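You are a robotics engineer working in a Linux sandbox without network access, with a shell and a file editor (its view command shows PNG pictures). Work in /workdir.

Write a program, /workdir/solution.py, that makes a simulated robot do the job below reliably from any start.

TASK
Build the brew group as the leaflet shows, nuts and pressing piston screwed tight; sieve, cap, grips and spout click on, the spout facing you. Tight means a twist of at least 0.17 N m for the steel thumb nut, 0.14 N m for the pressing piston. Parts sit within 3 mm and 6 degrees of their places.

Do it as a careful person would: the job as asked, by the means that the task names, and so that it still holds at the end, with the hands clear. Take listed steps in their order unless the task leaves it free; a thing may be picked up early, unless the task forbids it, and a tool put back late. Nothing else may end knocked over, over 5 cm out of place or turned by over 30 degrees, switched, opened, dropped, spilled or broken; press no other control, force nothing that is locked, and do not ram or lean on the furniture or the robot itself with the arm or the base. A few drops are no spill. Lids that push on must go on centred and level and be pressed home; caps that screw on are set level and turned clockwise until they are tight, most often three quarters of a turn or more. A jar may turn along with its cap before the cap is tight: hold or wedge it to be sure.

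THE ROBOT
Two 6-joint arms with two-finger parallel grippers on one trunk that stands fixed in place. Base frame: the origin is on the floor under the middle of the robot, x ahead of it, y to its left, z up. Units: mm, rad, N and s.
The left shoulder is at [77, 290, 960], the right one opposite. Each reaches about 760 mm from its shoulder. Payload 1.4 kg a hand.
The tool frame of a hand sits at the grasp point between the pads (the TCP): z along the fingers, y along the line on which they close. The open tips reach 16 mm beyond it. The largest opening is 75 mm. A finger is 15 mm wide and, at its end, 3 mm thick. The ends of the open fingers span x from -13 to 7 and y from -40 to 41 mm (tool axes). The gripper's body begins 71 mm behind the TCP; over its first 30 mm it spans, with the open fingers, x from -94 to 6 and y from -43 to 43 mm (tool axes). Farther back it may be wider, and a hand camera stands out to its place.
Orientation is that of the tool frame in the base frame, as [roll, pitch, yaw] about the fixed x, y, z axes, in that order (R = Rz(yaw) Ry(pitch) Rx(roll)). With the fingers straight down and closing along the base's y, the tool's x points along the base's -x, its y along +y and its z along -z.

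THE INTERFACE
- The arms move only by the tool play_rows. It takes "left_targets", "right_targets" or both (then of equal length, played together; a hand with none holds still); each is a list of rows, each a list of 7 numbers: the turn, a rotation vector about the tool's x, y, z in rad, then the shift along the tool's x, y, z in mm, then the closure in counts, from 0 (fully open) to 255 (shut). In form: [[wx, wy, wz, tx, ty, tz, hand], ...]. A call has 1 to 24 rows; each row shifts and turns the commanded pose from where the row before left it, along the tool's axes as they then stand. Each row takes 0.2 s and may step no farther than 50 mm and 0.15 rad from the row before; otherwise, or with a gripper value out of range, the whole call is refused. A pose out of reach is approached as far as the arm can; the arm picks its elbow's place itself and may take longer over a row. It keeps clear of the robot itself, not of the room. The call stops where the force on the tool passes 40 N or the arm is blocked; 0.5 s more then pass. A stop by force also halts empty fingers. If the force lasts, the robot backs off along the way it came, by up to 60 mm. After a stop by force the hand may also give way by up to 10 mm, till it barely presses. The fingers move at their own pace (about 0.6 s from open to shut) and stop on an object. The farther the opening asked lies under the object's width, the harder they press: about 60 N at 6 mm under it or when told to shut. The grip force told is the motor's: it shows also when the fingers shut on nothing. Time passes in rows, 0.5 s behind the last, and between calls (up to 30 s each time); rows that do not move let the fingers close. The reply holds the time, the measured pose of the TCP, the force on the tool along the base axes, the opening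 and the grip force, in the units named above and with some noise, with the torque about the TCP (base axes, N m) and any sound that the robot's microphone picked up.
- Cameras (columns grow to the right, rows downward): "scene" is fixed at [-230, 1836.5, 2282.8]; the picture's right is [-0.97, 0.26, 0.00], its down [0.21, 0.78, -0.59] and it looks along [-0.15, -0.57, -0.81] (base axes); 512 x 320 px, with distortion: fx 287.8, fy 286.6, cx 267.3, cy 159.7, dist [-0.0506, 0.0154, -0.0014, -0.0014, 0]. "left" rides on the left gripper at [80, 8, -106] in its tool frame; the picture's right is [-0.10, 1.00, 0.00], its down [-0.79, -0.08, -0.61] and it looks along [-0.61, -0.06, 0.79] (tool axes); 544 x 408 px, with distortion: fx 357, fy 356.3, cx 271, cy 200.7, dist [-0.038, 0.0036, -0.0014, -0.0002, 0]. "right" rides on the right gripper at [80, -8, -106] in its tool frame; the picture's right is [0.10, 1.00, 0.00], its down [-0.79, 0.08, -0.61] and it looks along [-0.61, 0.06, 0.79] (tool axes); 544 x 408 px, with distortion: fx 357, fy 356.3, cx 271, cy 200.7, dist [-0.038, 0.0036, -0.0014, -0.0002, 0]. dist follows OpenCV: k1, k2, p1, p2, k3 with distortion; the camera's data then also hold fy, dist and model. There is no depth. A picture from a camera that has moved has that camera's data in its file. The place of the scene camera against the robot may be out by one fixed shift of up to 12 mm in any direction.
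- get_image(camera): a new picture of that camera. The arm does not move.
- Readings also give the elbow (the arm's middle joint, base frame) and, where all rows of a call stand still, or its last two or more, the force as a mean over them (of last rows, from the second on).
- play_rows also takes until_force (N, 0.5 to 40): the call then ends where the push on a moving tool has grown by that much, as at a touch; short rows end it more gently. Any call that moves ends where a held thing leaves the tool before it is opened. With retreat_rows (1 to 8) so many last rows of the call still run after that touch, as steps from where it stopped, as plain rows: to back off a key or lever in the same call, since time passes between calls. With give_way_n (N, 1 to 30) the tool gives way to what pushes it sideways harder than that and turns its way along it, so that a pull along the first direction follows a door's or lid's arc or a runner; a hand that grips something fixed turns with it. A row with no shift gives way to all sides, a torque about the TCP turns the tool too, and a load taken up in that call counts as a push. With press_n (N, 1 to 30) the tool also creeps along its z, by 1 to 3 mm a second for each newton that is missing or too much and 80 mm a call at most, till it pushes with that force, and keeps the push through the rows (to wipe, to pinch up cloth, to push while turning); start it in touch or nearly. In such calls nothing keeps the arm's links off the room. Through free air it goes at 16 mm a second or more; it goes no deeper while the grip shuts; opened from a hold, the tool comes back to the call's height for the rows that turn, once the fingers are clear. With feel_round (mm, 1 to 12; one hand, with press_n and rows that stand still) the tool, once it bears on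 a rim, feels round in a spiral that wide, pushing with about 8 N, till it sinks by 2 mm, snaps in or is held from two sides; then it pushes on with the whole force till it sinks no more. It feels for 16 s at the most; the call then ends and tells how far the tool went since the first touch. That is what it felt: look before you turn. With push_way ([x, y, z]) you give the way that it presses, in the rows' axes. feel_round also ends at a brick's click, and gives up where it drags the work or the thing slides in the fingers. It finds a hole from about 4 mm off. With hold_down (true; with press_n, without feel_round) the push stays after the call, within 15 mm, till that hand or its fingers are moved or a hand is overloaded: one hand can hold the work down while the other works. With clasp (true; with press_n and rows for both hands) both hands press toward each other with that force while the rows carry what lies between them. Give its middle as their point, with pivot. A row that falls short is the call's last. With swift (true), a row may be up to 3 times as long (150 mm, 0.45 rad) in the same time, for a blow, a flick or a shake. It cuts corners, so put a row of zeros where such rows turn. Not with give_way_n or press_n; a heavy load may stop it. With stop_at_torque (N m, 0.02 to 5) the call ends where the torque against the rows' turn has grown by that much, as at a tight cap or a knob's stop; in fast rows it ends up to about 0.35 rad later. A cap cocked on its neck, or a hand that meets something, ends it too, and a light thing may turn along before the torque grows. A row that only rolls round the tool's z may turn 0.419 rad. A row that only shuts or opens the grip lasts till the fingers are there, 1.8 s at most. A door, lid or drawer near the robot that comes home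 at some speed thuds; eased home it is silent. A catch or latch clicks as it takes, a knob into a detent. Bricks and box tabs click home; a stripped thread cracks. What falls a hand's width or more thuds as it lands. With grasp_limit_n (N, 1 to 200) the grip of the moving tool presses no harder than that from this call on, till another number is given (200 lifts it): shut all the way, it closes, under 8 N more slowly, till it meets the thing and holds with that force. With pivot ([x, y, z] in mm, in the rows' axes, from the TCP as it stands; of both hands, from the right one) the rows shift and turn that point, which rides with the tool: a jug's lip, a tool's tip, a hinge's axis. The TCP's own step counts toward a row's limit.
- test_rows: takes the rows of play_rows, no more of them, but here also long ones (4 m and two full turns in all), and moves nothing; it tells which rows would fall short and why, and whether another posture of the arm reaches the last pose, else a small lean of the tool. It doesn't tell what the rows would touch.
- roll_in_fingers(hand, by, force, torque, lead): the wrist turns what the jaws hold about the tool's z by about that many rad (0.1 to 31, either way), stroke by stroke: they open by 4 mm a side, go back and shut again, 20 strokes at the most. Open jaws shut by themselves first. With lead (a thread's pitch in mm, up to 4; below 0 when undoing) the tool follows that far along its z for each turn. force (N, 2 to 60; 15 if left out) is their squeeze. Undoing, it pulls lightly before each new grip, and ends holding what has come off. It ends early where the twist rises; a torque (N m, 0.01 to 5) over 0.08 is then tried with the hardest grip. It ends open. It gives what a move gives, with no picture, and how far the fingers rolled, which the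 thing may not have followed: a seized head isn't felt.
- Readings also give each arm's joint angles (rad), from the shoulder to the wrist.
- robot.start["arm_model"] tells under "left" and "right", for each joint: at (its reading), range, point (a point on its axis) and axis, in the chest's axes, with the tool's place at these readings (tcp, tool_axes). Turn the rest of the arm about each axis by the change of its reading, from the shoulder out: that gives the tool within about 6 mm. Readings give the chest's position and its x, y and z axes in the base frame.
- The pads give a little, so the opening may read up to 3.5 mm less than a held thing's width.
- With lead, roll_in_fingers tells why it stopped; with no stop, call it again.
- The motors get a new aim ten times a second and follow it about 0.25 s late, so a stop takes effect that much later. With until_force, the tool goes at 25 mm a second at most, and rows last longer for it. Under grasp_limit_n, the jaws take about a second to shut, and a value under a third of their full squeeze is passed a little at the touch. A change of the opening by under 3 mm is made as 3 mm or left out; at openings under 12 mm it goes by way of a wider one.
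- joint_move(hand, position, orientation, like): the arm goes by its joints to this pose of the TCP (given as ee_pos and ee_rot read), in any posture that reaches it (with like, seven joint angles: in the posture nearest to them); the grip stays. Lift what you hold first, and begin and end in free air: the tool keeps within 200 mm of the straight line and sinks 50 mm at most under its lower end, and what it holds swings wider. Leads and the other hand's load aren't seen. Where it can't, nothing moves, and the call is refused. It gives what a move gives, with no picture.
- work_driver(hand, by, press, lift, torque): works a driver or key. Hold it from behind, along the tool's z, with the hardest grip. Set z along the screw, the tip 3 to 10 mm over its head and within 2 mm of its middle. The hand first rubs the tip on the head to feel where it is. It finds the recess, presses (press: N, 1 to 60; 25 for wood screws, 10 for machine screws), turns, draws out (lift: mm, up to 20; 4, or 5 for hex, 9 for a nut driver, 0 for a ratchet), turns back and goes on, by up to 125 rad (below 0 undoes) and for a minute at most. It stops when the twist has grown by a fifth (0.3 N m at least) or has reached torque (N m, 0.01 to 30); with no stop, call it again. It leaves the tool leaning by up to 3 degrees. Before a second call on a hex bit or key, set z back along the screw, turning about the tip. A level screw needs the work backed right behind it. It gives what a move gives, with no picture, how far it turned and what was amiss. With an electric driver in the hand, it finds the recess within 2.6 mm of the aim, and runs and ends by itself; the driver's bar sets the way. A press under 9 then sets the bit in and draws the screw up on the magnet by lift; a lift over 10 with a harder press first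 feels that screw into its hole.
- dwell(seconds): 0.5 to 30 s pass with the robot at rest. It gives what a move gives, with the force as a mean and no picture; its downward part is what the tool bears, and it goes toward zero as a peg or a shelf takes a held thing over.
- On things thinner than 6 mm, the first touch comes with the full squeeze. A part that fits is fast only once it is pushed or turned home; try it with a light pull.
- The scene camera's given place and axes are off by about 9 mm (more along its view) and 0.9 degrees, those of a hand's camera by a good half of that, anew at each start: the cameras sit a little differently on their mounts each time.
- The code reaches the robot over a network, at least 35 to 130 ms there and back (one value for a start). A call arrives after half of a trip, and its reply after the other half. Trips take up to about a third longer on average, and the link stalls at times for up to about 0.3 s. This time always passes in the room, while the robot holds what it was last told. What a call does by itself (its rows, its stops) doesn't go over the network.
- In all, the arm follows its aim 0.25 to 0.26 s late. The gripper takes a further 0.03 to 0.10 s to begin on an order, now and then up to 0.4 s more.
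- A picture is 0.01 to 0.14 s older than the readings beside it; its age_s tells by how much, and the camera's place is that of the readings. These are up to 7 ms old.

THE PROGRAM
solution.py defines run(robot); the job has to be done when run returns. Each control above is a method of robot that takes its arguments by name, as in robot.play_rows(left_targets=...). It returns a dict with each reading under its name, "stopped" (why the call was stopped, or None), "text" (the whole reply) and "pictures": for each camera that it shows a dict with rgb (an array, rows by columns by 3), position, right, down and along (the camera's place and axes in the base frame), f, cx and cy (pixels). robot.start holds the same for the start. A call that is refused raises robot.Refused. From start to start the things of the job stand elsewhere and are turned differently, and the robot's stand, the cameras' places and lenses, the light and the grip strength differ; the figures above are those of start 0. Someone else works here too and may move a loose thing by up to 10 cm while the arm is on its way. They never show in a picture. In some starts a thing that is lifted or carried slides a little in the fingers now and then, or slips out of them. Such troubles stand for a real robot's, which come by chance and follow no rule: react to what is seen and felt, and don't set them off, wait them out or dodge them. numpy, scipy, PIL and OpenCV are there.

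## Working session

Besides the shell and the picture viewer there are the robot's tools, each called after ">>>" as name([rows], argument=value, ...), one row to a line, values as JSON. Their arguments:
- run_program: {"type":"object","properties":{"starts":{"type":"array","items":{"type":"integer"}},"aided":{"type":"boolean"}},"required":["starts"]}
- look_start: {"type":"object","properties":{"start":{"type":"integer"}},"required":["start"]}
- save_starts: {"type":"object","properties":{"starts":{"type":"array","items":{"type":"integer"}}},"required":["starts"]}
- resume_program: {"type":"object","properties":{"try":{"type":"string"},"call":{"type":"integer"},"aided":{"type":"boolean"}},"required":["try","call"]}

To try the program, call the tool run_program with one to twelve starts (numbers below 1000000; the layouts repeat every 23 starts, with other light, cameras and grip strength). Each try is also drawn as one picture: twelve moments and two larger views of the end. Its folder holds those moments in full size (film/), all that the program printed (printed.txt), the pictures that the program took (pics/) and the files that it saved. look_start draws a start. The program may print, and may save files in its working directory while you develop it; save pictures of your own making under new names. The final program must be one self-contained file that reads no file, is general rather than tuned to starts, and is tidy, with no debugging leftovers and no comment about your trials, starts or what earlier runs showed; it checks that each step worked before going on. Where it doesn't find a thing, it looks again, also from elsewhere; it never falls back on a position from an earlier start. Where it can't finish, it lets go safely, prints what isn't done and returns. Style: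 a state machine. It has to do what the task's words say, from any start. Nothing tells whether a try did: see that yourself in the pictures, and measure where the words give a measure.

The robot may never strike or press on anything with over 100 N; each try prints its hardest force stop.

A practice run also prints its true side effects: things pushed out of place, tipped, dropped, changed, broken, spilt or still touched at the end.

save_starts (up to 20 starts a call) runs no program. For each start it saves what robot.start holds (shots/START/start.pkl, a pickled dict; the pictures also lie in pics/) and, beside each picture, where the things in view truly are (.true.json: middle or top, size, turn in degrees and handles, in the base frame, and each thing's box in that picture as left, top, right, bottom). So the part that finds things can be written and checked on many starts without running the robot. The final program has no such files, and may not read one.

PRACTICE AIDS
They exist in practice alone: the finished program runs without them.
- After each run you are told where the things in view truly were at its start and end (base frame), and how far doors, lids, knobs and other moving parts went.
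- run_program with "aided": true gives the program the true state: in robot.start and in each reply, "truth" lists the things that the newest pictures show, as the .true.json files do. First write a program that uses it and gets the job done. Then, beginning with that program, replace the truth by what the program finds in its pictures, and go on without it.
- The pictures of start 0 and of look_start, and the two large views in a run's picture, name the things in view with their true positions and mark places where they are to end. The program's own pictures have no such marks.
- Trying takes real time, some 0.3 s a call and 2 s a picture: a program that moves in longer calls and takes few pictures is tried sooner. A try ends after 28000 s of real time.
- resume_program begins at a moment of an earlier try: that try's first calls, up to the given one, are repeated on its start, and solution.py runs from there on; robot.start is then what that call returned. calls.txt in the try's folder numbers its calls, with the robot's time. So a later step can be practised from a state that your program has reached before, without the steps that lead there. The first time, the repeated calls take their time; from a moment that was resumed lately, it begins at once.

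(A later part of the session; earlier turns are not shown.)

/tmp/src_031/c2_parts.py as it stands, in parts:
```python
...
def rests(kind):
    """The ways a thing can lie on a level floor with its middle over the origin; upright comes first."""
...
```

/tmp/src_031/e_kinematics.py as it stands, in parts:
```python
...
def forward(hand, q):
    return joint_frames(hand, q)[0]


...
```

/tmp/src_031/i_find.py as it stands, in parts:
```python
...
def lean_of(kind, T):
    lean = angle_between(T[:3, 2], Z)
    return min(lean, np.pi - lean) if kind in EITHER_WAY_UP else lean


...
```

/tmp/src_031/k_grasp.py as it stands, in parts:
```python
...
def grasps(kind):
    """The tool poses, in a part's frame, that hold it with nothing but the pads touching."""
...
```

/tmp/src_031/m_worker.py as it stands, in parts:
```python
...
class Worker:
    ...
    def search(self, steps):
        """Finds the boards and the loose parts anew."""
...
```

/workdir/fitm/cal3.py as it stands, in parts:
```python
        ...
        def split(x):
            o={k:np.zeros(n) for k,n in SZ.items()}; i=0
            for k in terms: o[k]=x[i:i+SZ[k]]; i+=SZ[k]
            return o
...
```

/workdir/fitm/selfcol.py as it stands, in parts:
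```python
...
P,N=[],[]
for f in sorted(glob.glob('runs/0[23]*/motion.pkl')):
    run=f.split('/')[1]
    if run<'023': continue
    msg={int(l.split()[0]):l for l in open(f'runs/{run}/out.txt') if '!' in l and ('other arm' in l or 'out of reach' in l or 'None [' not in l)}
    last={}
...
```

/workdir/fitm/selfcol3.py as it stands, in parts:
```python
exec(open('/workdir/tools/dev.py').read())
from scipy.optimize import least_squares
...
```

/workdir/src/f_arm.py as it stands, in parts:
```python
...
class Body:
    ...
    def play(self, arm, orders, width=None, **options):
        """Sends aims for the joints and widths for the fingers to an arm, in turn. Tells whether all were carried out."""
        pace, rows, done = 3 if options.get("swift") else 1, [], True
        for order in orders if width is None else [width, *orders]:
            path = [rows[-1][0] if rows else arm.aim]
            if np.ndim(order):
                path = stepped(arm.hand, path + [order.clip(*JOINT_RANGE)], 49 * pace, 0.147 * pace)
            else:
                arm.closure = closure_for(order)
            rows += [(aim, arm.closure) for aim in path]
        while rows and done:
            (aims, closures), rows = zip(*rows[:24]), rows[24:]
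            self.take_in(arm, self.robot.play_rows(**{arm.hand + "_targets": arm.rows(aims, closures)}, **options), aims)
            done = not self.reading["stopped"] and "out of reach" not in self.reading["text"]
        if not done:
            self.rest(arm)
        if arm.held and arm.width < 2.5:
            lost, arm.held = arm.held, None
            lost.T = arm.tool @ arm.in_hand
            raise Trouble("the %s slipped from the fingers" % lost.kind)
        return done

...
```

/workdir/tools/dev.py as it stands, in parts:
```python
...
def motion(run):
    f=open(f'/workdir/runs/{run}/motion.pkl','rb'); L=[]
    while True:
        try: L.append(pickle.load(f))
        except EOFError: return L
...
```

View /workdir/pics/a.png

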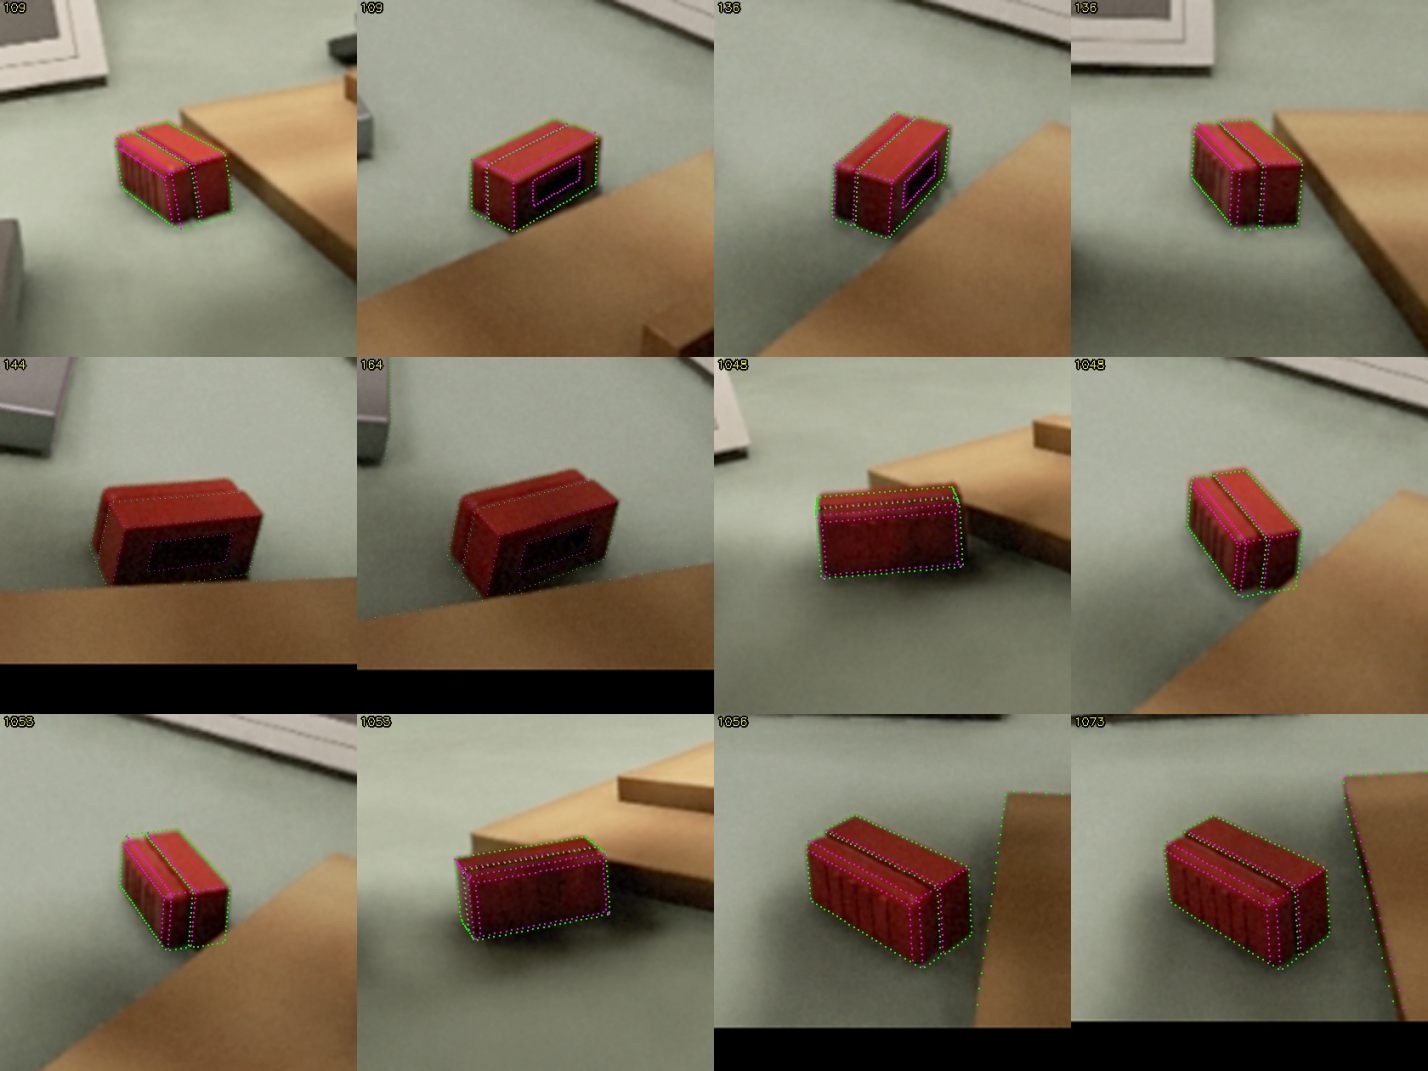

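```bash
cd /workdir && cat > fitm/slips.py <<'EOF'
exec(open('/workdir/tools/dev.py').read())
tot=0
for f in sorted(glob.glob('runs/0[23]*/motion.pkl')):
    run=f.split('/')[1]
    if run<'023': continue
    L=open(f'runs/{run}/out.txt').read().split('\n'); M={m[0]:m for m in motion(run)}; shut=0; st=''
    for i,l in enumerate(L):
        if '  shut ' in l: shut=int(l.split()[0]); tot+=1
        if ' == ' in l: st=l.split('==')[1].split('cpu')[0]
        if 'slipped from' in l:
            n=max(int(x.split()[0]) for x in L[i-3:i+2] if x[:4].strip().isdigit()); ms=[M[k] for k in range(shut+1,n+1) if k in M]
            rows=sum(len(m[4]) for m in ms); m=ms[-1]; p=forward(m[1],m[5])[:3,3]
            nxt=[x for x in L[i:i+60] if ' found ' in x and l.split('the ')[1].split(' slipped')[0] in x and 'NONE' not in x and float(re.search(r' (-?\d\.\d+) \[',x)[1])>.42][:1]
            print(run[1:3],run[9:],l.split('the ')[1].split(' slipped')[0],'|',st.split()[0],'calls',n-shut,'rows',rows,ms[-2][7][-2:] if len(ms)>1 else '',p.round(),re.sub(r'.*?(\[.*lean \d+).*',r'\1',nxt[0]) if nxt else '-')
print(tot)
EOF
python3 fitm/slips.py; sed -n 1,22p src/k_grasp.py; cat src/g_bench.py; sed -n 85,135p src/c2_parts.py
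```

```text
23 16 piston ring | fit calls 3 rows 28 ['follow', 'play'] [374.   9. 831.] [384.0, 302.0, 758.0] yaw 2 lean 1
23 16 piston ring | fit calls 3 rows 27 ['follow', 'play'] [375.  10. 830.] [421.0, 290.0, 751.0] yaw -7 lean 0
25 10 ejector piston | insert calls 27 rows 158 ['settle', 'play'] [478.  10. 832.] -
25 16 piston ring | fetch calls 3 rows 22 ['follow', 'play'] [505.   3. 808.] [393.0, 301.0, 756.0] yaw -3 lean 22
25 16 piston ring | fetch calls 2 rows 6  [391. 289. 811.] -
25 4 piston ring | fetch calls 2 rows 6  [371. 404. 811.] [376.0, 410.0, 759.0] yaw -1 lean 0
25 4 piston ring | fetch calls 2 rows 6  [376. 404. 804.] [373.0, 412.0, 758.0] yaw -2 lean 2
25 4 piston ring | fetch calls 2 rows 6  [376. 403. 805.] -
28 10 thumb nut | present calls 3 rows 24 ['follow', 'play'] [ 507. -145.  868.] [525.0, -201.0, 755.0] yaw -11 lean 0
28 12 spring | present calls 3 rows 18 ['follow', 'play'] [436.  91. 926.] [471.0, 161.0, 777.0] yaw -3 lean 0
28 13 piston ring | present calls 3 rows 27 ['follow', 'play'] [393.  28. 963.] -
28 14 thumb nut | fetch calls 2 rows 6  [ 521. -222.  811.] [526.0, -220.0, 755.0] yaw -3 lean 0
30 26 cylinder | present calls 3 rows 30 ['follow', 'play'] [439. 542. 878.] [427.0, 603.0, 762.0] yaw 38 lean 0
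30 28 cap | fetch calls 4 rows 31 ['follow', 'play'] [454. -63. 774.] [446.0, -71.0, 760.0] yaw -5 lean 0
30 28 spout | present calls 3 rows 20 ['follow', 'play'] [413. 215. 924.] [410.0, 252.0, 746.0] yaw -179 lean 90
30 37 spring | present calls 3 rows 18 ['follow', 'play'] [419.  94. 940.] [459.0, 162.0, 778.0] yaw 7 lean 0
30 37 thumb nut | present calls 3 rows 20 ['follow', 'play'] [ 463. -107.  885.] [490.0, -140.0, 759.0] yaw 141 lean 49
31 35 head plate | fetch calls 2 rows 6  [ 592. -337.  828.] [599.0, -291.0, 761.0] yaw 87 lean 0
31 72 piston ring | present calls 3 rows 28 ['follow', 'play'] [398. 148. 988.] [416.0, 218.0, 743.0] yaw 3 lean 0
31 72 side frame | insert calls 14 rows 96 ['settle', 'play'] [353. 151. 876.] -
31 76 piston ring | insert calls 10 rows 93 ['follow', 'play'] [385.  68. 830.] [476.0, 74.0, 743.0] yaw -7 lean 0
31 80 plunger | clear_way calls 2 rows 6  [476. -55. 840.] [479.0, -46.0, 763.0] yaw 0 lean 0
31 80 locking pin | present calls 3 rows 30 ['follow', 'play'] [418. -89. 841.] [397.0, -107.0, 755.0] yaw 135 lean 90
649
# ---------------------------------------------------------------- grasps

HOLDS = {  # where the fingers may close on a part: point, direction, width, how far the tips reach past, and a cost
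    "ejector piston": [((0, 0, 41.5), X, 29.5, 3.5, 0), ((0, 0, 31.6), X, 37.6, 6, 0.3)],
    "locking pin": [((0, 0, 53), X, 13.9, 2, 0), ((0, 0, 50), X, 13.9, -0.5, 0.4), ((0, 0, 30.1), Z, 60.2, 3, 2),
                    ((0, 0, 31), X, 8.8, 2, 2)],
    "piston ring": [((s * 16.6, 0, 5), X, 5.8, 0.9, 0) for s in (1, -1)],
    "sieve": [((0, 0, 4), X, 37.8, 3.5, 0), ((0, 0, 4), X, 37.8, 2, 0.5)],
    "cylinder": [((0, 0, 41), Y, 52, 7, 0), ((0, 0, 26), Y, 47.1, 6, 0.7)],
    "spring": [((0, 0, 50), X, 13.4, 6, 0), ((0, 0, 42), X, 13.4, 4, 0.5)],
    "side frame": [((0, 0, 94), Y, 51.8, 10, 0.3), ((0, 0, 80), Y, 51.8, 1.5, 1)] + [((0, y, 96), X, 5.8, 4, 0) for y in (-19, 19)],
    "head plate": [((x, 0, 6.5), Y, 57.5, 4, abs(x) / 40) for x in (0, -25, 25, -50, 50)]
    + [((s * 45.8, 0, 5.5), X, 60.4, 1.5, 1.8) for s in (1, -1)] + [((s * 45, 0, 7), X, 62, 2, 3) for s in (1, -1)],
    "thumb nut": [((0, 0, 10), X, 24.6, 4, 0)],
    "pressing piston": [((0, 0, 52), X, 27.8, 7, 0), ((0, 0, 27.7), X, 46, 6, 1.5)],
    "plunger": [((0, 0, 26), X, 11.8, 4, 0), ((0, 0, 22), X, 11.8, 3, 0.5), ((0, 0, 15), Z, 30, 3, 2)],
    "cap": [((0, 0, 8), X, 23.9, 5, 0)],
    "spout": [((0, 0, 10), X, 15.8, 6, 0), ((0, -12, 14.1), Y, 39.8, 2.5, 1)],
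    "grip": [((0, 0, 7.3), Y, 30, 4, 0), ((0, 0, 7.3), X, 14, 4, 0.3)],
}
NO_WAY = 12  # the cost of a pose from which a part cannot go straight to its seat
Grasp = collections.namedtuple("Grasp", "T width cost")
# ---------------------------------------------------------------- what stands on the bench

CELL = 4.0
PLAN = np.stack(np.meshgrid(np.arange(120, 900, CELL), np.arange(-640, 780, CELL), TABLE, indexing="ij"), -1)[:, :, 0]
IN_REACH = np.any([np.linalg.norm((PLAN - shoulder)[..., :2], axis=2) < 710 for shoulder in SHOULDERS.values()], 0)


def cells_of(points):
    cells = ((np.asarray(points)[..., :2] - PLAN[0, 0, :2]) / CELL).round().astype(int)
    return cells[..., 0].clip(0, PLAN.shape[0] - 1), cells[..., 1].clip(0, PLAN.shape[1] - 1)


def on_plan(values, points):
    return values[cells_of(points)]


def depth_in(mask):
    """How far inside a mask on the plan each cell lies."""
    return CELL * cv2.distanceTransform(np.uint8(mask), cv2.DIST_L2, 5)


class Bench:
    def __init__(self, boards, table, seen, things):
        """Takes the share of table colour and the number of views for each cell of the plan."""
        self.boards, self.things = boards, things
        self.holders = np.concatenate([apply(board.T, HOLDERS[board.kind].cloud) for board in boards])
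        between = ((PLAN[..., 1] < boards[0].T[1, 3]) & (PLAN[..., 1] > boards[1].T[1, 3])
                   & (abs(PLAN[..., 0] - np.mean([board.T[0, 3] for board in boards]) - 20) < 165))
        ours = (table > 0.6) | between | (self.ground(PLAN, 4) > TABLE)
        foreign = cv2.morphologyEx(np.uint8(~ours), cv2.MORPH_OPEN, np.ones((19, 19))) > 0
        corner = np.percentile(PLAN[~foreign], 0.5, axis=0)
        taken = foreign & (seen > 0) & (PLAN[..., 0] > corner[0] + 150) & (PLAN[..., 1] > corner[1] + 40)
        self.clutter = TABLE + taken * (35 + 2.2 * depth_in(taken)).clip(0, 330)
        self.room = depth_in(~foreign)
        self.near_edge = np.median(PLAN[(self.room[:, abs(PLAN[0, :, 1]) < 100] > 0).argmax(0), 0, 0])
        self.foreign = (self.room < 10) & (self.ground(PLAN) == TABLE)

    def racked(self, kind):
        """The poses that parts of a kind have in their holders."""
        return [self.boards[0].T @ T for T in RACKED.get(kind, ())]

    def ground(self, points, margin=0.0):
        """The height of the table or board under each point."""
        over = [(abs(apply(inv(board.T), points)[..., :2]) < BOARD_HALF + margin).all(-1) for board in self.boards]
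        return np.where(np.any(over, 0), BOARD_TOP, TABLE)

    def dropped(self, kind, T):
        """The pose in which a part comes to rest on the table, boards and holders under it."""
        cloud, centre = apply(T, SOLIDS[kind].cloud), apply(T, centre_of_mass(kind))
        tops = [self.holders[near, 2].max(initial=0) for near in cKDTree(self.holders[:, :2]).query_ball_point(cloud[:, :2], 2)]
        rise = np.maximum(self.ground(cloud), tops) - cloud[:, 2]
        slope_x, slope_y, lift = linprog(Z, -((cloud - centre) * [1, 1, 0] + Z), -rise, bounds=[(-0.4, 0.4)] * 2 + [(None, None)]).x
        return pose(centre + lift * Z, rot([slope_y, -slope_x, 0])) @ pose(-centre) @ T

    def uneven(self, points, margin=3.0):
        """Whether a board's edge or a holder lies under the points."""
        step = self.ground(points, margin).max() > self.ground(points, -margin).min()
        return step or cKDTree(points[:, :2]).query(self.holders[:, :2], distance_upper_bound=margin + 2)[0].min() < np.inf


        (2.9, 23.8), (0, 23.8)])]),
    "spout": Solid([Turned([(0, 9), (4.3, 9), (4.3, 0), (7.9, 0), (7.9, 17.5), (6.4, 19), (0, 19)]),
                    Turned([(0, 5), (4, 5), (4, 31.1), (3.2, 31.9), (0, 31.9)], shift(z=14.1) @ turn(X, np.pi / 2))]),
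    "grip": grip_solid(),
}
PAINT = {"base": ("light", "dark"), "head plate": ("dark",), "cylinder": ("brown",), "side frame": ("light", "dark"),
         "pressing piston": ("light",), "ejector piston": ("light",), "sieve": ("light",), "spring": ("light",),
         "locking pin": ("green",), "piston ring": ("orange",), "thumb nut": ("light",), "cap": ("blue",),
         "grip": ("red",), "spout": ("dark",), "plunger": ("brass",), "parts board": ("wood",), "fittings board": ("wood",)}
WEIGHT = {"side frame": 0.9, "head plate": 0.7, "cylinder": 0.4, "pressing piston": 0.6, "thumb nut": 0.3}
TWOFOLD = ("cylinder", "side frame", "head plate", "grip")
NOT_ROUND = TWOFOLD + ("base", "spout")
EITHER_WAY_UP = ("piston ring", "spring", "plunger", "side frame")


def symmetries(kind, steps=24):
    """The turns about its own axis after which a part looks the same."""
    count = 2 if kind in TWOFOLD else 1 if kind in NOT_ROUND else steps
    return np.array([turn(Z, 2 * np.pi * k / count) for k in range(count)])


@functools.cache
def centre_of_mass(kind):
    solid = SOLIDS[kind]
    inner = np.random.default_rng(0).uniform(solid.middle - solid.half, solid.middle + solid.half, (6000, 3))
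    return np.mean([apply(S, inner[solid.holds(inner)].mean(0)) for S in symmetries(kind)], 0)


def falls_back(kind, rest, tipped):
    """Whether a part that is tipped out of a rest sinks all the way back into it."""
    ups = unit(np.linspace(rest[2, :3], tipped[2, :3], 8))
    return (np.diff(((centre_of_mass(kind) - SOLIDS[kind].extremes) @ ups.T).max(0)) > 0).all()


@functools.cache
def rests(kind):
    """The ways a thing can lie on a level floor with its middle over the origin; upright comes first."""
    solid, centre, ups = SOLIDS[kind], centre_of_mass(kind), [Z]
    planes = ConvexHull(solid.extremes - centre).equations
    feet = -planes[:, :3] * planes[:, 3:]
    planes = planes[(feet @ planes[:, :3].T + planes[:, 3]).max(1) < 0.002]
    for up in -planes[np.argsort(-planes[:, 3]), :3] if kind != "base" else ():
        same = symmetries(kind, 72)[:, :3, :3] @ up
        if kind in EITHER_WAY_UP:
            same = np.r_[same, same * [1, -1, -1]]
        if (same @ np.transpose(ups)).max() < np.cos(20 * DEG):
            ups.append(up)
    poses = [pose(R=swing(up, Z)) @ pose(-solid.middle) for up in ups]
    return [shift(z=-apply(T, solid.extremes)[:, 2].min()) @ T for T in poses]
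```

```bash
cd /workdir && cat > fitm/rings.py <<'EOF'
import glob,re,sys
for f in sorted(glob.glob('runs/0[23]*/out.txt')):
    run=f.split('/')[1]
    if run<sys.argv[1]: continue
    on=False; o=''
    for l in open(f):
        if ' == ' in l: on='piston ring' in l
        if not on: continue
        v=lambda k=-1:[float(x) for x in re.findall(r'\[([-\d., ]+)\]',l)[k].split(',')]
        if '  shut' in l and ' 5.8 ' in l: o+=' |shut z%.1f'%v()[2]
        elif ' scores ' in l: h=v(1); o+=' h(%.0f,%.0f,%.1f t%.0f,%.0f)'%tuple(h[:5])
        elif ' peck ' in l or ' stir ' in l: o+=' %s(%.1f,%.1f,%.1f)'%(l.split()[1][0],*v()[:3])
        elif 'misfit piston ring' in l: t=v(0); o+=' M%s(z%.1f t%.0f,%.0f)'%(l.split()[4][1:],t[2],t[3],t[4])
        elif 'slipped' in l: o+=' SLIP'
    print(run[1:3],run[9:],o[:420])
EOF
python3 fitm/rings.py 029; grep -n '"piston ring"\|"ejector piston"' src/c2_parts.py | head -5 | cut -c1-220
```

```text
29 30 
29 32  |shut z1.7 h(0,-2,1.1 t-5,-1) h(-0,0,0.7 t4,1) h(0,-0,-0.1 t0,0) p(0.4,0.0,-0.3) p(0.6,0.5,-0.0) p(1.3,-0.1,-1.0) s(-1.3,-0.6,-3.2) M.42(z-0.1 t-1,-0)
29 34  |shut z0.6 h(0,0,0.7 t3,-0) h(-0,0,0.3 t0,0) p(0.4,-0.9,-0.5) p(0.9,1.6,0.2) p(1.2,-0.3,-1.0) s(-2.2,-0.3,-3.4) M.48(z5.9 t2,18) M.58(z6.4 t-1,20) M.59(z5.9 t2,17) M.47(z7.6 t-0,14) M.75(z4.3 t1,19) M.49(z7.6 t-0,13)
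29 36  |shut z0.4 h(-0,-1,-0.1 t-1,0) p(1.0,-0.7,-0.8) p(0.4,0.3,-0.5) p(0.4,0.1,-0.6) s(-2.6,-1.6,-3.4) M.53(z4.3 t-2,1) M.69(z4.8 t3,14) M.76(z3.5 t4,15) M.75(z4.6 t2,15) M.72(z2.9 t-0,6) M.74(z4.5 t2,15)
29 39  |shut z0.7 h(-0,-1,1.0 t0,0) p(0.7,-0.7,-1.0) p(1.3,-0.4,-1.0) p(0.1,-0.3,-0.8) s(-3.5,-0.7,-2.1) M.45(z2.7 t6,7) M.5(z5.7 t-0,20) M.56(z3.6 t11,15) M.43(z5.7 t1,19) M.44(z2.4 t10,11) M.5(z5.6 t-0,20)
29 42  |shut z0.6 h(0,1,1.3 t-0,-0) p(-0.0,-0.3,-0.2) p(0.3,-0.5,-1.4) M.38(z-1.6 t-1,-2)
30 23  |shut z1.0 h(-0,-0,0.1 t2,-0) h(-0,0,0.3 t0,0) p(0.4,0.1,-0.5) s(-1.5,0.3,-2.4)
30 26  |shut z0.6 h(-0,-1,0.7 t-0,0) p(0.8,-0.5,-1.0) s(-2.6,-1.1,-3.0) M.57(z4.9 t-4,13) M.53(z-0.3 t-1,1)
30 28  |shut z0.7 h(0,-1,0.7 t2,-0) p(0.7,0.4,-1.2) s(-2.1,-0.4,-2.9) M.58(z5.4 t0,17) M.52(z0.1 t-1,-1)
30 29  |shut z1.0 h(0,-2,0.3 t-2,-1) h(-0,-0,-0.1 t-0,-0) p(0.0,0.4,-2.0) M.54(z0.7 t-0,-0)
30 31  |shut z0.7 h(0,-1,-0.3 t0,-0) p(-0.8,-0.4,0.6) s(-2.2,-1.4,-2.6) M.57(z0.4 t-1,-1)
30 37  |shut z0.8 h(0,-1,0.2 t-0,-0) p(0.7,0.1,0.0) s(-1.6,0.5,-2.4) M.72(z0.1 t0,-1)
30 53  |shut z0.7 h(-0,-1,1.4 t10,0) h(-0,0,0.5 t-2,-0) p(-1.2,-1.6,0.3) s(-2.9,-3.6,-0.1) p(-1.3,-2.9,-0.1) s(-3.1,-3.2,-1.0) p(-0.4,-2.2,0.0) s(-4.4,-3.0,-3.4) p(-2.5,-2.0,-0.6) s(-4.3,-2.7,-4.8) p(-1.5,-1.8,-1.0) M.56(z7.0 t-16,16) M.35(z0.7 t8,-6) M.61(z7.2 t-17,12) M.31(z1.5 t7,-4) M.63(z6.0 t-17,6) M.56(z0.6 t-1,-0)
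30 57  |shut z0.9 h(0,-0,0.5 t2,-0) p(0.6,0.0,-1.1) s(-1.9,-1.5,-3.3) M.52(z0.2 t1,1)
31 20  |shut z0.4 h(-0,-1,0.1 t2,0) p(0.2,0.7,-1.0) s(-1.2,-0.9,-3.3) M.29(z1.6 t-9,-3) M.61(z0.2 t-1,0)
31 21  |shut z1.2 h(-0,-1,1.3 t-1,0) p(0.1,0.4,-0.7) s(-3.4,-0.4,-2.5) M.6(z0.1 t-1,-0)
31 22  |shut z0.8 h(-0,-0,0.6 t3,0) h(0,-0,-0.1 t0,-0) p(0.1,-0.3,-1.4) M.45(z2.9 t4,4) M.55(z3.7 t10,4) M.66(z0.2 t0,-0)
31 35  |shut z1.1 h(-0,-2,0.8 t-5,-0) h(-0,0,0.7 t1,0) p(0.4,0.5,-1.2) s(-0.9,-1.3,-2.7) M.67(z-0.1 t-0,0)
31 65  |shut z1.6 h(0,-3,1.0 t0,0) p(0.5,0.0,-1.0) s(-2.1,-1.2,-3.2) M.59(z0.2 t-1,-0)
31 69  |shut z0.8 h(0,1,0.8 t-0,0) p(-0.2,-0.5,-1.6) M.58(z4.9 t-0,15) M.54(z4.2 t-3,12) M.4(z-0.6 t0,1)
31 72  |shut z0.7 SLIP |shut z-2.8 h(0,-3,-1.8 t-1,-1) p(-1.6,-0.8,0.7) s(-3.3,-2.0,0.1) p(-2.6,-1.2,0.7) s(-4.6,-3.8,-3.4) p(-0.8,-0.2,2.6) s(-2.3,-1.8,2.0) p(-2.8,-0.8,2.5) s(-4.4,-1.6,1.8) p(-2.6,-1.2,2.3) s(-4.4,-2.6,0.8) h(-0,2,1.9 t6,-1) h(-0,0,0.2 t1,-0) p(-0.9,-0.2,0.3) s(-1.8,0.7,0.4) p(-1.8,-0.4,0.6) s(-2.9,0.6,-0.1) M.46(z1.6 t2,-1)
31 76  |shut z0.8 h(0,-2,0.1 t0,-1) SLIP |shut z-2.7 h(0,-2,1.1 t2,-2) h(-0,0,-0.0 t0,-0) p(-1.2,-0.3,1.3) s(-2.9,-1.5,-1.7) M.31(z-5.4 t0,0)
31 80  |shut z0.7 h(0,-0,0.5 t3,0) h(0,0,0.2 t0,0) p(1.1,-0.2,-1.3) s(-1.7,-0.1,-3.0) M.47(z-0.1 t-1,0)
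60:RACKED = {"piston ring": [shift(-105, 30, 15)], "sieve": [shift(-105, 100, 15)],
65:    "ejector piston": Solid([Turned([
71:    "piston ring": Solid([Turned([
91:         "pressing piston": ("light",), "ejector piston": ("light",), "sieve": ("light",), "spring": ("light",),
92:         "locking pin": ("green",), "piston ring": ("orange",), "thumb nut": ("light",), "cap": ("blue",),
```

```bash
cd /workdir && cat > fitm/checks.py <<'EOF'
import glob,re,sys,collections,numpy as np
D=collections.defaultdict(list); H=collections.defaultdict(list); F=collections.defaultdict(list)
for f in sorted(glob.glob('runs/0[23]*/out.txt')):
    run=f.split('/')[1]
    if run<sys.argv[1]: continue
    for l in open(f):
        if m:=re.search(r'== \w+ ([a-z ]+) cpu',l): kind=m[1]
        if m:=re.search(r'(\d+) +misfit ([a-z ]+) (-?[\d.]+) \[([^\]]+)\]',l): D[m[2]].append((float(m[3]),[float(x) for x in m[4].split(',')],run[1:3]+'/'+run[9:]+':'+m[1]))
        if m:=re.search(r'(\d+) +scores \[([^\]]+)\]',l): H[kind].append(float(m[2].split(',')[-1]))
        if m:=re.search(r'take ([a-z ]+) (left|right) (-?[\d.]+)',l): F[m[1]].append(float(m[3]))
for k,v in D.items():
    s=np.array([x[0] for x in v]); t=np.array([x[1] for x in v])
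    print(k,len(v),'check',np.percentile(s,[0,10,50]).round(2),'hand',np.percentile(H[k],[0,10,50]).round(2),'take',np.percentile(F[k],[0,10,50]).round(2),'z',np.percentile(t[:,2],[0,5,50]).round(1),[(x[2],x[0],x[1][2]) for x in v if x[0]<.36 or x[1][2]<-1.6][:6])
EOF
python3 fitm/checks.py 029
```

```text
ejector piston 22 check [0.52 0.56 0.59] hand [0.46 0.49 0.52] take [0.48 0.55 0.66] z [-0.5 -0.5 -0.1] []
locking pin 26 check [0.42 0.52 0.58] hand [0.34 0.38 0.54] take [0.51 0.69 0.79] z [0.  0.  0.4] []
piston ring 48 check [0.29 0.39 0.55] hand [0.4  0.41 0.46] take [0.65 0.67 0.72] z [-5.4 -0.5  2.9] [('30/53:342', 0.35, 0.7), ('30/53:366', 0.31, 1.5), ('31/20:246', 0.29, 1.6), ('31/76:310', 0.31, -5.4)]
sieve 23 check [0.5  0.54 0.59] hand [0.47 0.51 0.55] take [0.3  0.38 0.56] z [-0.2 -0.   0.4] []
cylinder 35 check [0.54 0.57 0.62] hand [0.38 0.45 0.51] take [0.04 0.56 0.62] z [-0.4 -0.1  0.2] []
spring 41 check [0.49 0.55 0.61] hand [0.42 0.46 0.5 ] take [0.41 0.46 0.62] z [-10.2  -1.3  -0.2] [('29/32:509', 0.6, -9.5), ('31/76:548', 0.49, -10.2)]
side frame 39 check [0.58 0.65 0.71] hand [0.56 0.64 0.72] take [0.19 0.67 0.79] z [-1.2 -0.9 -0.2] []
head plate 32 check [0.49 0.51 0.62] hand [0.21 0.45 0.58] take [0.02 0.03 0.61] z [-0.8 -0.7  2.4] []
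thumb nut 109 check [0.42 0.47 0.52] hand [0.36 0.44 0.53] take [0.18 0.28 0.41] z [0.  0.4 4.5] []
pressing piston 33 check [0.56 0.58 0.63] hand [0.49 0.51 0.55] take [0.44 0.56 0.62] z [-0.6 -0.3  1.4] []
plunger 16 check [0.44 0.5  0.6 ] hand [0.38 0.43 0.52] take [0.26 0.63 0.72] z [-0.9 -0.8 -0.4] []
cap 16 check [0.66 0.7  0.75] hand [0.43 0.44 0.5 ] take [0.58 0.68 0.76] z [-0.5 -0.2  0.2] []
spout 41 check [0.47 0.59 0.71] hand [0.46 0.5  0.58] take [0.29 0.51 0.66] z [-0.7 -0.6 -0.3] []
grip 34 check [0.36 0.47 0.58] hand [0.35 0.38 0.5 ] take [0.03 0.55 0.74] z [-0.2  0.1  0.8] []
```

```bash
cd /workdir && cat fitm/drop.py; sed -n 1,86p src/c2_parts.py; cat > /tmp/t3.py <<'EOF'
exec(open('/workdir/tools/devrun.py').read())
for k in HOLDS: print(k,[(round(lean_of(k,r)/DEG),r[2,:2].round(1).tolist()) for r in rests(k)],len(grasps(k)))
EOF
python3 /tmp/t3.py
```

```text
__name__='x'; exec(open('/workdir/fitm/plan2.py').read())
rng=np.random.default_rng(int(os.environ.get('SEED',0))); N=int(os.environ.get('N',4))
for kind in [k for k in HOLDS if len(sys.argv)<2 or any(a in k for a in sys.argv[1:])]:
    for rest in rests(kind):
        res=[]; bad=[]
        for n in range(N):
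            st=int(rng.choice([0,2,4,6,8,14,15,17,18])); j=scene(st); w=j.worker
            for t in w.loose:
                if t.kind!=kind and (j.lane(t.cloud)<np.where(w.bench.ground(t.cloud)>TABLE,0,145)).any(): w.bench.things.remove(t)
            w.move_build(j.stand(j.steps[0]))
            while j.steps[0].kind!=kind: advance(j,next((t for t in w.loose if t.kind==j.steps[0].kind),None))
            th=[t for t in w.loose if t.kind==kind][0]; home=th.middle; sp=Space(w.arms[0],w.bench,th); tree=cKDTree(sp.points[:,:2])
            for _ in range(3000):
                p=home+(w.base.middle-home)*rng.uniform(0,1)**2+rng.normal(0,40,3); th.T=standing(*p[:2],0,rng.uniform(0,7))@rest; g=w.bench.ground(th.cloud,1); th.T=shift(z=g.max())@th.T
                if np.ptp(g)==0 and tree.query(th.cloud[::5,:2])[0].min()>2 and on_plan(w.bench.room,th.cloud).min()>0: break
            ok,k,m,o=solve(j,th); res.append(str(k) if ok else 'X')
            if not ok: bad.append(f'    {st} {o}')
        print(kind,rest[2,:3].round(1),''.join(res),flush=True)
        for b in bad[:1]: print(b[:170])
# ---------------------------------------------------------------- the things' shapes
# Each stands on its origin as it does in the brew group; the label and the spout face -y.

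TABLE = 740.0
BOARD_TOP = TABLE + 8
BOARD_HALF = np.array([145.0, 135.0])
ROD_X, ROD_TOP, FRAME_X, TAB_X = 40.0, 139.2, 56.2, 67.1
PIN_HOLE = np.array([6.0, -13.1, 26.3])


def base_solid():
    pieces = [box((-92, 92), (-62, 62), (0, 10.2)), box((-65.9, 65.9), (-32.15, 32.15), (10.2, 13.1)),
              box((-13.1, 13.1), (-13.1, 13.1), (13.1, 39.3))]
    for s in (1, -1):
        pieces += [rod(7.45, 13.1, 39.9, shift(s * ROD_X)),
                   Turned([(0, 39.9), (3.95, 39.9), (3.95, ROD_TOP - 2), (2.5, ROD_TOP), (0, ROD_TOP)], shift(s * ROD_X))]
        for t in (1, -1):
            walls = ((50, 62.6, 26.75, 29.4), (50, 52.7, 17.1, 26.75), (59.9, 62.6, 17.1, 26.75))
            pieces += [box((s * x0, s * x1), (t * y0, t * y1), (13.1, 36)) for x0, x1, y0, y1 in walls]
    label = drawn([(-85.5, -59, 10.2), (-6.9, -59, 10.2), (-6.9, -45.7, 10.2), (-85.5, -45.7, 10.2)], Z, 2)
    solid = Solid(pieces, [label, mouth(39.3 * Z, Z, 6.2), mouth(PIN_HOLE, -Y, 2.6), mouth(PIN_HOLE * [1, -1, 1], Y, 2.6)], 2)
    return solid.without_foot()


def cylinder_solid():
    pieces = [Turned([(19.8, 0), (23.55, 0), (23.55, 38.6), (26, 38.6), (26, 43.1), (25.2, 43.9), (22.8, 43.9), (19.8, 40.8)])]
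    for s in (1, -1):
        pieces += [tube(4.65, 7.95, 0, 19.6, shift(s * ROD_X)), box((s * 22, s * 34), (-2, 2), (0, 19.6))]
    return Solid(pieces)


def plate_solid():
    pieces = [box((-76, 76), (-28, 28), (1.1, 6.4)), box((-73, 73), (-25, 25), (0, 1.1)), tube(19.9, 22.6, -0.01, 8.4)]
    for s in (1, -1):
        pieces += [box((-58, 58), (s * 25.4, s * 28), (6.4, 10.3)), box((s * TAB_X - 3, s * TAB_X + 3), (-8, 8), (6.4, 13.9))]
    solid = Solid(pieces, [mouth([s * ROD_X, 0, 6.4], Z, 4.7) for s in (1, -1)], 1.6).without_foot()
    solid.cloud = solid.cloud[np.hypot(solid.cloud[:, 0], solid.cloud[:, 1]) > 19.5]
    return solid


def grip_solid():
    head = Hull([(s * x, t * y, z) for s in (1, -1) for t in (1, -1)
                 for x, y, z in ((6.9, 14.9, 8.6), (6.9, 14.9, 13.4), (5.7, 13.7, 14.6))])
    slot = drawn([(-3.2, -8.5, 0), (3.2, -8.5, 0), (3.2, 8.5, 0), (-3.2, 8.5, 0)], -Z, 1.0)
    return Solid([box((-7, 7), (-15, 15), (0, 8)), head], [slot])


PLANK = Solid([box(*np.c_[-BOARD_HALF, BOARD_HALF], (0, 8))], spacing=4.0, grain=40.0)
HOLDERS = {
    "parts board": Solid(
        [tube(6.5, 12.5, 8, 29.7, shift(-105, -95)), box((-81, -73), (-43, -27), (8, 12.6))]
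        + [box((-122, -110), (y - 1.5, y + 1.5), (8, 11)) for y in (-43.3, -26.7)]
        + [box((-109.2, -100.8), (y - 20.3, y + 20.3), (8, 15.2)) for y in (30, 100)]
        + [rod(13.4, 8, 18.3, shift(-105, y)) for y in (30, 100)]
        + [rod(4, 8, 28, shift(-15, y)) for y in (25, 85)]
        + [box((72, 108), (y - 3, y + 3), (8, 30)) for y in (-76.5, -63.5, 13.5, 26.5)]),
    "fittings board": Solid([tube(6.5, 12.5, 8, 16.7, shift(-60, 100)), rod(3.5, 8, 15.4, shift(-65, -25))]
                            + [box((75, 128), (y - 4, y + 4), (8, 15.7)) for y in (-20, 90)]),
}
RACKED = {"piston ring": [shift(-105, 30, 15)], "sieve": [shift(-105, 100, 15)],
          "spring": [shift(-15, y, 8) for y in (25, 85)], "side frame": [standing(90, y, 8, np.pi / 2) for y in (-70, 20)]}
SOLIDS = {
    "base": base_solid(),
    **{kind: Solid(PLANK.pieces + holders.pieces, spacing=3.5, grain=40.0) for kind, holders in HOLDERS.items()},
    "ejector piston": Solid([Turned([
        (0, 0), (4.9, 0), (5.85, 1), (5.85, 7.7), (2.65, 7.7), (2.65, 17.9), (5.85, 17.9), (5.85, 29.3), (18.8, 29.3),
        (18.8, 33.9), (14.75, 33.9), (14.75, 43.5), (13.3, 45), (0, 45)])]),
    "locking pin": Solid([Turned([
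        (0, 0), (1.3, 0), (2.3, 1.2), (2.3, 30.2), (4.4, 30.2), (4.4, 41), (6.95, 41), (6.95, 59.2), (6, 60.2),
        (0, 60.2)])]),
    "piston ring": Solid([Turned([
        (16.2, 0), (18.5, 0), (19.5, 1), (19.5, 5), (18.5, 6), (16.2, 6), (15.3, 5), (15.3, 1)])]),
    "sieve": Solid([Turned([(0, 4.5), (15.2, 4.5), (15.2, 0), (18.9, 0), (18.9, 6), (18, 6.9), (0, 6.9)])]),
    "cylinder": cylinder_solid(),
    "spring": Solid([tube(4.9, 6.7, 0, 58)]),
    "side frame": Solid([box((-2.9, 2.9), (-25.9, 25.9), (0, 105.8))], spacing=1.6),
    "head plate": plate_solid(),
    "thumb nut": Solid([Turned([(4.25, 0), (8, 0), (8, 4.5), (12.3, 4.5), (12.3, 14.1), (11.5, 14.9), (4.25, 14.9)])]),
    "pressing piston": Solid([Turned([
        (0, 0), (18.1, 0), (19.1, 1), (19.1, 26), (23, 26), (23, 29.3), (13.6, 29.3), (13.6, 39.5), (13.9, 39.8),
        (13.9, 59.6), (6.35, 59.6), (6.35, 40), (0, 40)])]),
    "plunger": Solid([Turned([(0, 0), (4.7, 0), (5.9, 1.2), (5.9, 28.7), (4.6, 30), (0, 30)])]),
    "cap": Solid([Turned([
        (0, 10), (6.2, 10), (6.2, 1.5), (7.5, 0), (11.95, 0), (11.95, 13.8), (10.5, 14.9), (3.9, 14.9), (3.9, 22.8),
        (2.9, 23.8), (0, 23.8)])]),
    "spout": Solid([Turned([(0, 9), (4.3, 9), (4.3, 0), (7.9, 0), (7.9, 17.5), (6.4, 19), (0, 19)]),
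ejector piston [(0, [-0.0, 0.0]), (180, [0.0, 0.0]), (113, [0.1, 0.9]), (65, [-0.9, 0.0]), (90, [0.9, 0.5])] 41
locking pin [(0, [-0.0, 0.0]), (90, [-0.7, 0.8]), (180, [0.0, 0.0])] 271
piston ring [(0, [-0.0, 0.0]), (90, [0.9, 0.4])] 13
sieve [(0, [-0.0, 0.0]), (180, [0.0, 0.0]), (90, [0.9, 0.3])] 72
cylinder [(0, [-0.0, 0.0]), (180, [0.0, 0.0]), (86, [0.4, -0.9]), (86, [0.4, 0.9]), (86, [0.0, -1.0]), (130, [0.7, -0.2]), (130, [0.7, 0.2])] 108
spring [(0, [-0.0, 0.0]), (90, [-0.3, 1.0])] 72
side frame [(0, [-0.0, 0.0]), (90, [1.0, 0.0]), (90, [0.0, -1.0])] 204
head plate [(0, [-0.0, 0.0]), (180, [0.0, 0.0]), (90, [0.0, -1.0]), (90, [-1.0, 0.0])] 340
thumb nut [(0, [-0.0, 0.0]), (180, [0.0, 0.0]), (46, [-0.7, 0.0]), (90, [-1.0, -0.3])] 36
pressing piston [(0, [-0.0, 0.0]), (81, [-1.0, 0.0]), (107, [-1.0, 0.0]), (180, [0.0, 0.0])] 56
plunger [(0, [-0.0, 0.0]), (90, [1.0, 0.1])] 144
cap [(0, [-0.0, 0.0]), (90, [-0.7, -0.7]), (132, [-0.6, -0.4]), (180, [0.0, 0.0])] 36
spout [(0, [-0.0, 0.0]), (90, [-1.0, 0.1]), (90, [1.0, 0.1]), (180, [0.0, 0.0]), (135, [-0.7, 0.1]), (135, [0.7, 0.1]), (24, [-0.0, 0.4]), (36, [-0.4, 0.4]), (36, [0.4, 0.4]), (90, [-0.1, -1.0]), (90, [0.0, 1.0])] 144
grip [(0, [-0.0, 0.0]), (90, [-1.0, 0.0]), (180, [0.0, 0.0]), (135, [-0.7, 0.0]), (90, [0.0, -1.0])] 144
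```

```bash
cd /workdir && sed -n 1,92p src/h_eyes.py; grep -n "def support" -A14 src/d_vision.py; grep -a "^ 26[01] " runs/031_start76/out.txt | cut -c1-110
```

```text
# ---------------------------------------------------------------- pictures from the hands, and calibration

MODEL_NOISE = np.diag(sigmas(0.6, 0.15) ** 2)
COLOURS = {  # weights of the terms in colour_terms
    "table": (18.2, -70.8, 44.8, -2.8, 208.7, 70.9, -8.9, -100.2, -35.8, -0.8),
    "wood": (-0.8, 77.6, -77.9, -13.6, -206.0, -29.4, -6.7, -53.7, 13.2, 5.3),
    "light": (5.6, 50.7, 65.5, 8.6, -115.4, -121.6, -32.8, -1.2, -27.9, -3.9),
    "dark": (-0.5, 19.8, -6.3, 7.0, -129.4, -131.5, -22.9, -24.9, 19.2, 1.0),
    "green": (-12.2, -104.6, -133.4, 9.6, 116.2, 147.5, 9.5, -10.4, 25.4, -0.9),
    "orange": (15.3, -50.5, -12.8, -17.8, -10.9, -59.7, 51.6, 44.8, 21.6, 2.4),
    "brown": (-24.7, 135.5, 48.4, 7.4, -23.2, 21.3, -32.2, 3.4, -17.4, 1.2),
    "brass": (11.6, -42.2, -17.4, -6.5, -42.9, 106.2, 21.5, 105.0, -14.2, -2.7),
    "blue": (-3.6, -15.2, 51.5, 6.1, 36.1, -150.5, 6.5, 39.0, 35.7, -0.3),
    "red": (-8.9, -0.4, 37.8, 2.0, 166.7, 146.8, 14.3, -2.0, -19.8, -1.3),
}


def colour_features(picture):
    """Red and blue against green, and brightness, all on a log scale."""
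    return cv2.transform(np.log(picture.smooth + 8), np.array([[1, -1, 0], [0, -1, 1], [0.3, 0.5, 0.2]]))


def colour_terms(picture, tint):
    u, v, light = cv2.split(colour_features(picture) - np.float32([*tint, 0]))
    d = 6 - light
    u, v = u / d, v / d
    return np.stack([np.ones_like(u), u, v, d, u * u, u * v, u * d, v * v, v * d, d * d])


def table_tint(pictures):
    """The colour of the table as one camera renders it: the greenest dense cluster of hues."""
    colours = np.concatenate([colour_features(picture)[::6, ::6].reshape(-1, 3) for picture in pictures])
    hues = colours[colours[:, 2] > 4.6, :2]
    tint = np.median(hues[hues[:, 0] <= np.percentile(hues[:, 0], 25)], 0)
    for _ in range(3):
        tint = np.median(hues[(abs(hues - tint) < [0.025, 0.07]).all(1)], 0)
    return tint


class Shot:
    """A picture with the state of the arm that took it."""

    def __init__(self, picture, arm):
        self.picture, self.arm, self.bent, self.width = picture, arm, arm.bent, arm.width
        self.locate()

    def locate(self):
        """Takes up the arm's latest calibration."""
        self.tool = self.arm.true_pose(self.bent)
        self.camera = self.tool @ self.arm.mount

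    def view(self, shown, tool=None):
        tool = tool or Link(self.tool)
        fingers = [Shown(solid, [tool, Link(T)], 0) for solid, T in self.arm.shapes(self.width)[:3]]
        return View(self.picture, [tool, Link(self.arm.mount)], [*shown, *fingers])

    def screens(self, things, point, radius):
        """Those of the things that may hide some of a ball from the camera."""
        line = np.linspace(point, self.camera[:3, 3], 30)
        return [thing.shown(0) for thing in things
                if np.linalg.norm(line - thing.middle, axis=1).min() < thing.solid.radius + radius]

    def free(self):
        """One where the hand does not cover the picture, else zero."""
        free = np.ones((self.picture.height, self.picture.width), np.uint8)
        for solid, T in self.arm.shapes(self.width)[:3]:
            for piece in solid.pieces:
                if isinstance(piece, Hull):
                    pixels = self.picture.project(apply(inv(self.arm.mount) @ T, piece.corners))
                    cv2.fillConvexPoly(free, cv2.convexHull(pixels.round().astype(np.int32)), 0)
        return cv2.erode(free, np.ones((7, 7)), borderValue=0)

    def palette(self):
        odds = np.tensordot(np.float32(list(COLOURS.values())), colour_terms(self.picture, self.arm.tint), 1)
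        odds = np.exp((odds - odds.max(0)).clip(-20))
        return dict(zip(COLOURS, (odds * (255 / odds.sum(0))).astype(np.uint8) * self.free))

    def colours(self, *names):
        """For each pixel, how likely it has one of these colours."""
        return sum(self.palette[name] for name in names) / np.float32(255)

    def colours_at(self, pixels, names):
        return sum(self.picture.sample(pixels, self.palette[name]) / 255 for name in names)

    def pixels(self, points):
        return self.picture.project(apply(inv(self.camera).astype(np.float32), np.float32(points)))

    def floor_points(self, step):
        """Where the rays of a coarse grid of pixels meet the level of the table."""
        pixels = np.stack(np.meshgrid(*[np.arange(step / 2 - 0.5, size, step) for size in self.free.shape[::-1]]), -1)
153:    def support(self, item, outline_only=True):
154-        """The share of an item's edge points that lie on an edge of the picture, and how many are in view."""
155-        edges = self.edges(item)
156-        if outline_only:
157-            edges = [column[edges[3]] for column in edges]
158-        if len(edges[0]) < 5:
159-            return 0.0, 0
160-        _, pixels, normals = self.traced(item, edges)
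161-        miss, clear = self.picture.nearest_edges(pixels, normals, 2)
162-        return float(np.mean(clear * np.exp(-(miss / 1.2) ** 2))), len(miss)
163-
164-
165-def chain_columns(links, points, pulls):
166-    """For each movable link of a chain, how its twist moves the points along their pulls."""
167-    T = np.eye(4)
 260   anew piston ring 0.53 [-0.7, 0.1, 1.0, -0.7, -0.4, -0.8]
 260   scores [0.58, 0.65, 0.54, 0.52] hand [0.2, -2.2, 0.1, 0.4, -1.1, 0.4] shift [[-0.0, 0.0, -0.0], [-0.6, 
 260 == insert piston ring cpu 92 wall 1044 pics 60 t 630 rss 325
 260      settle 386.0 168.3 [1] [0.0, 488.8, 0.0, 321.0, -1950.7, 304.6]
 261    ! left 634.9 stopped in row 10 (left hand): the held thing left the tool; the commanded pose is now th
```

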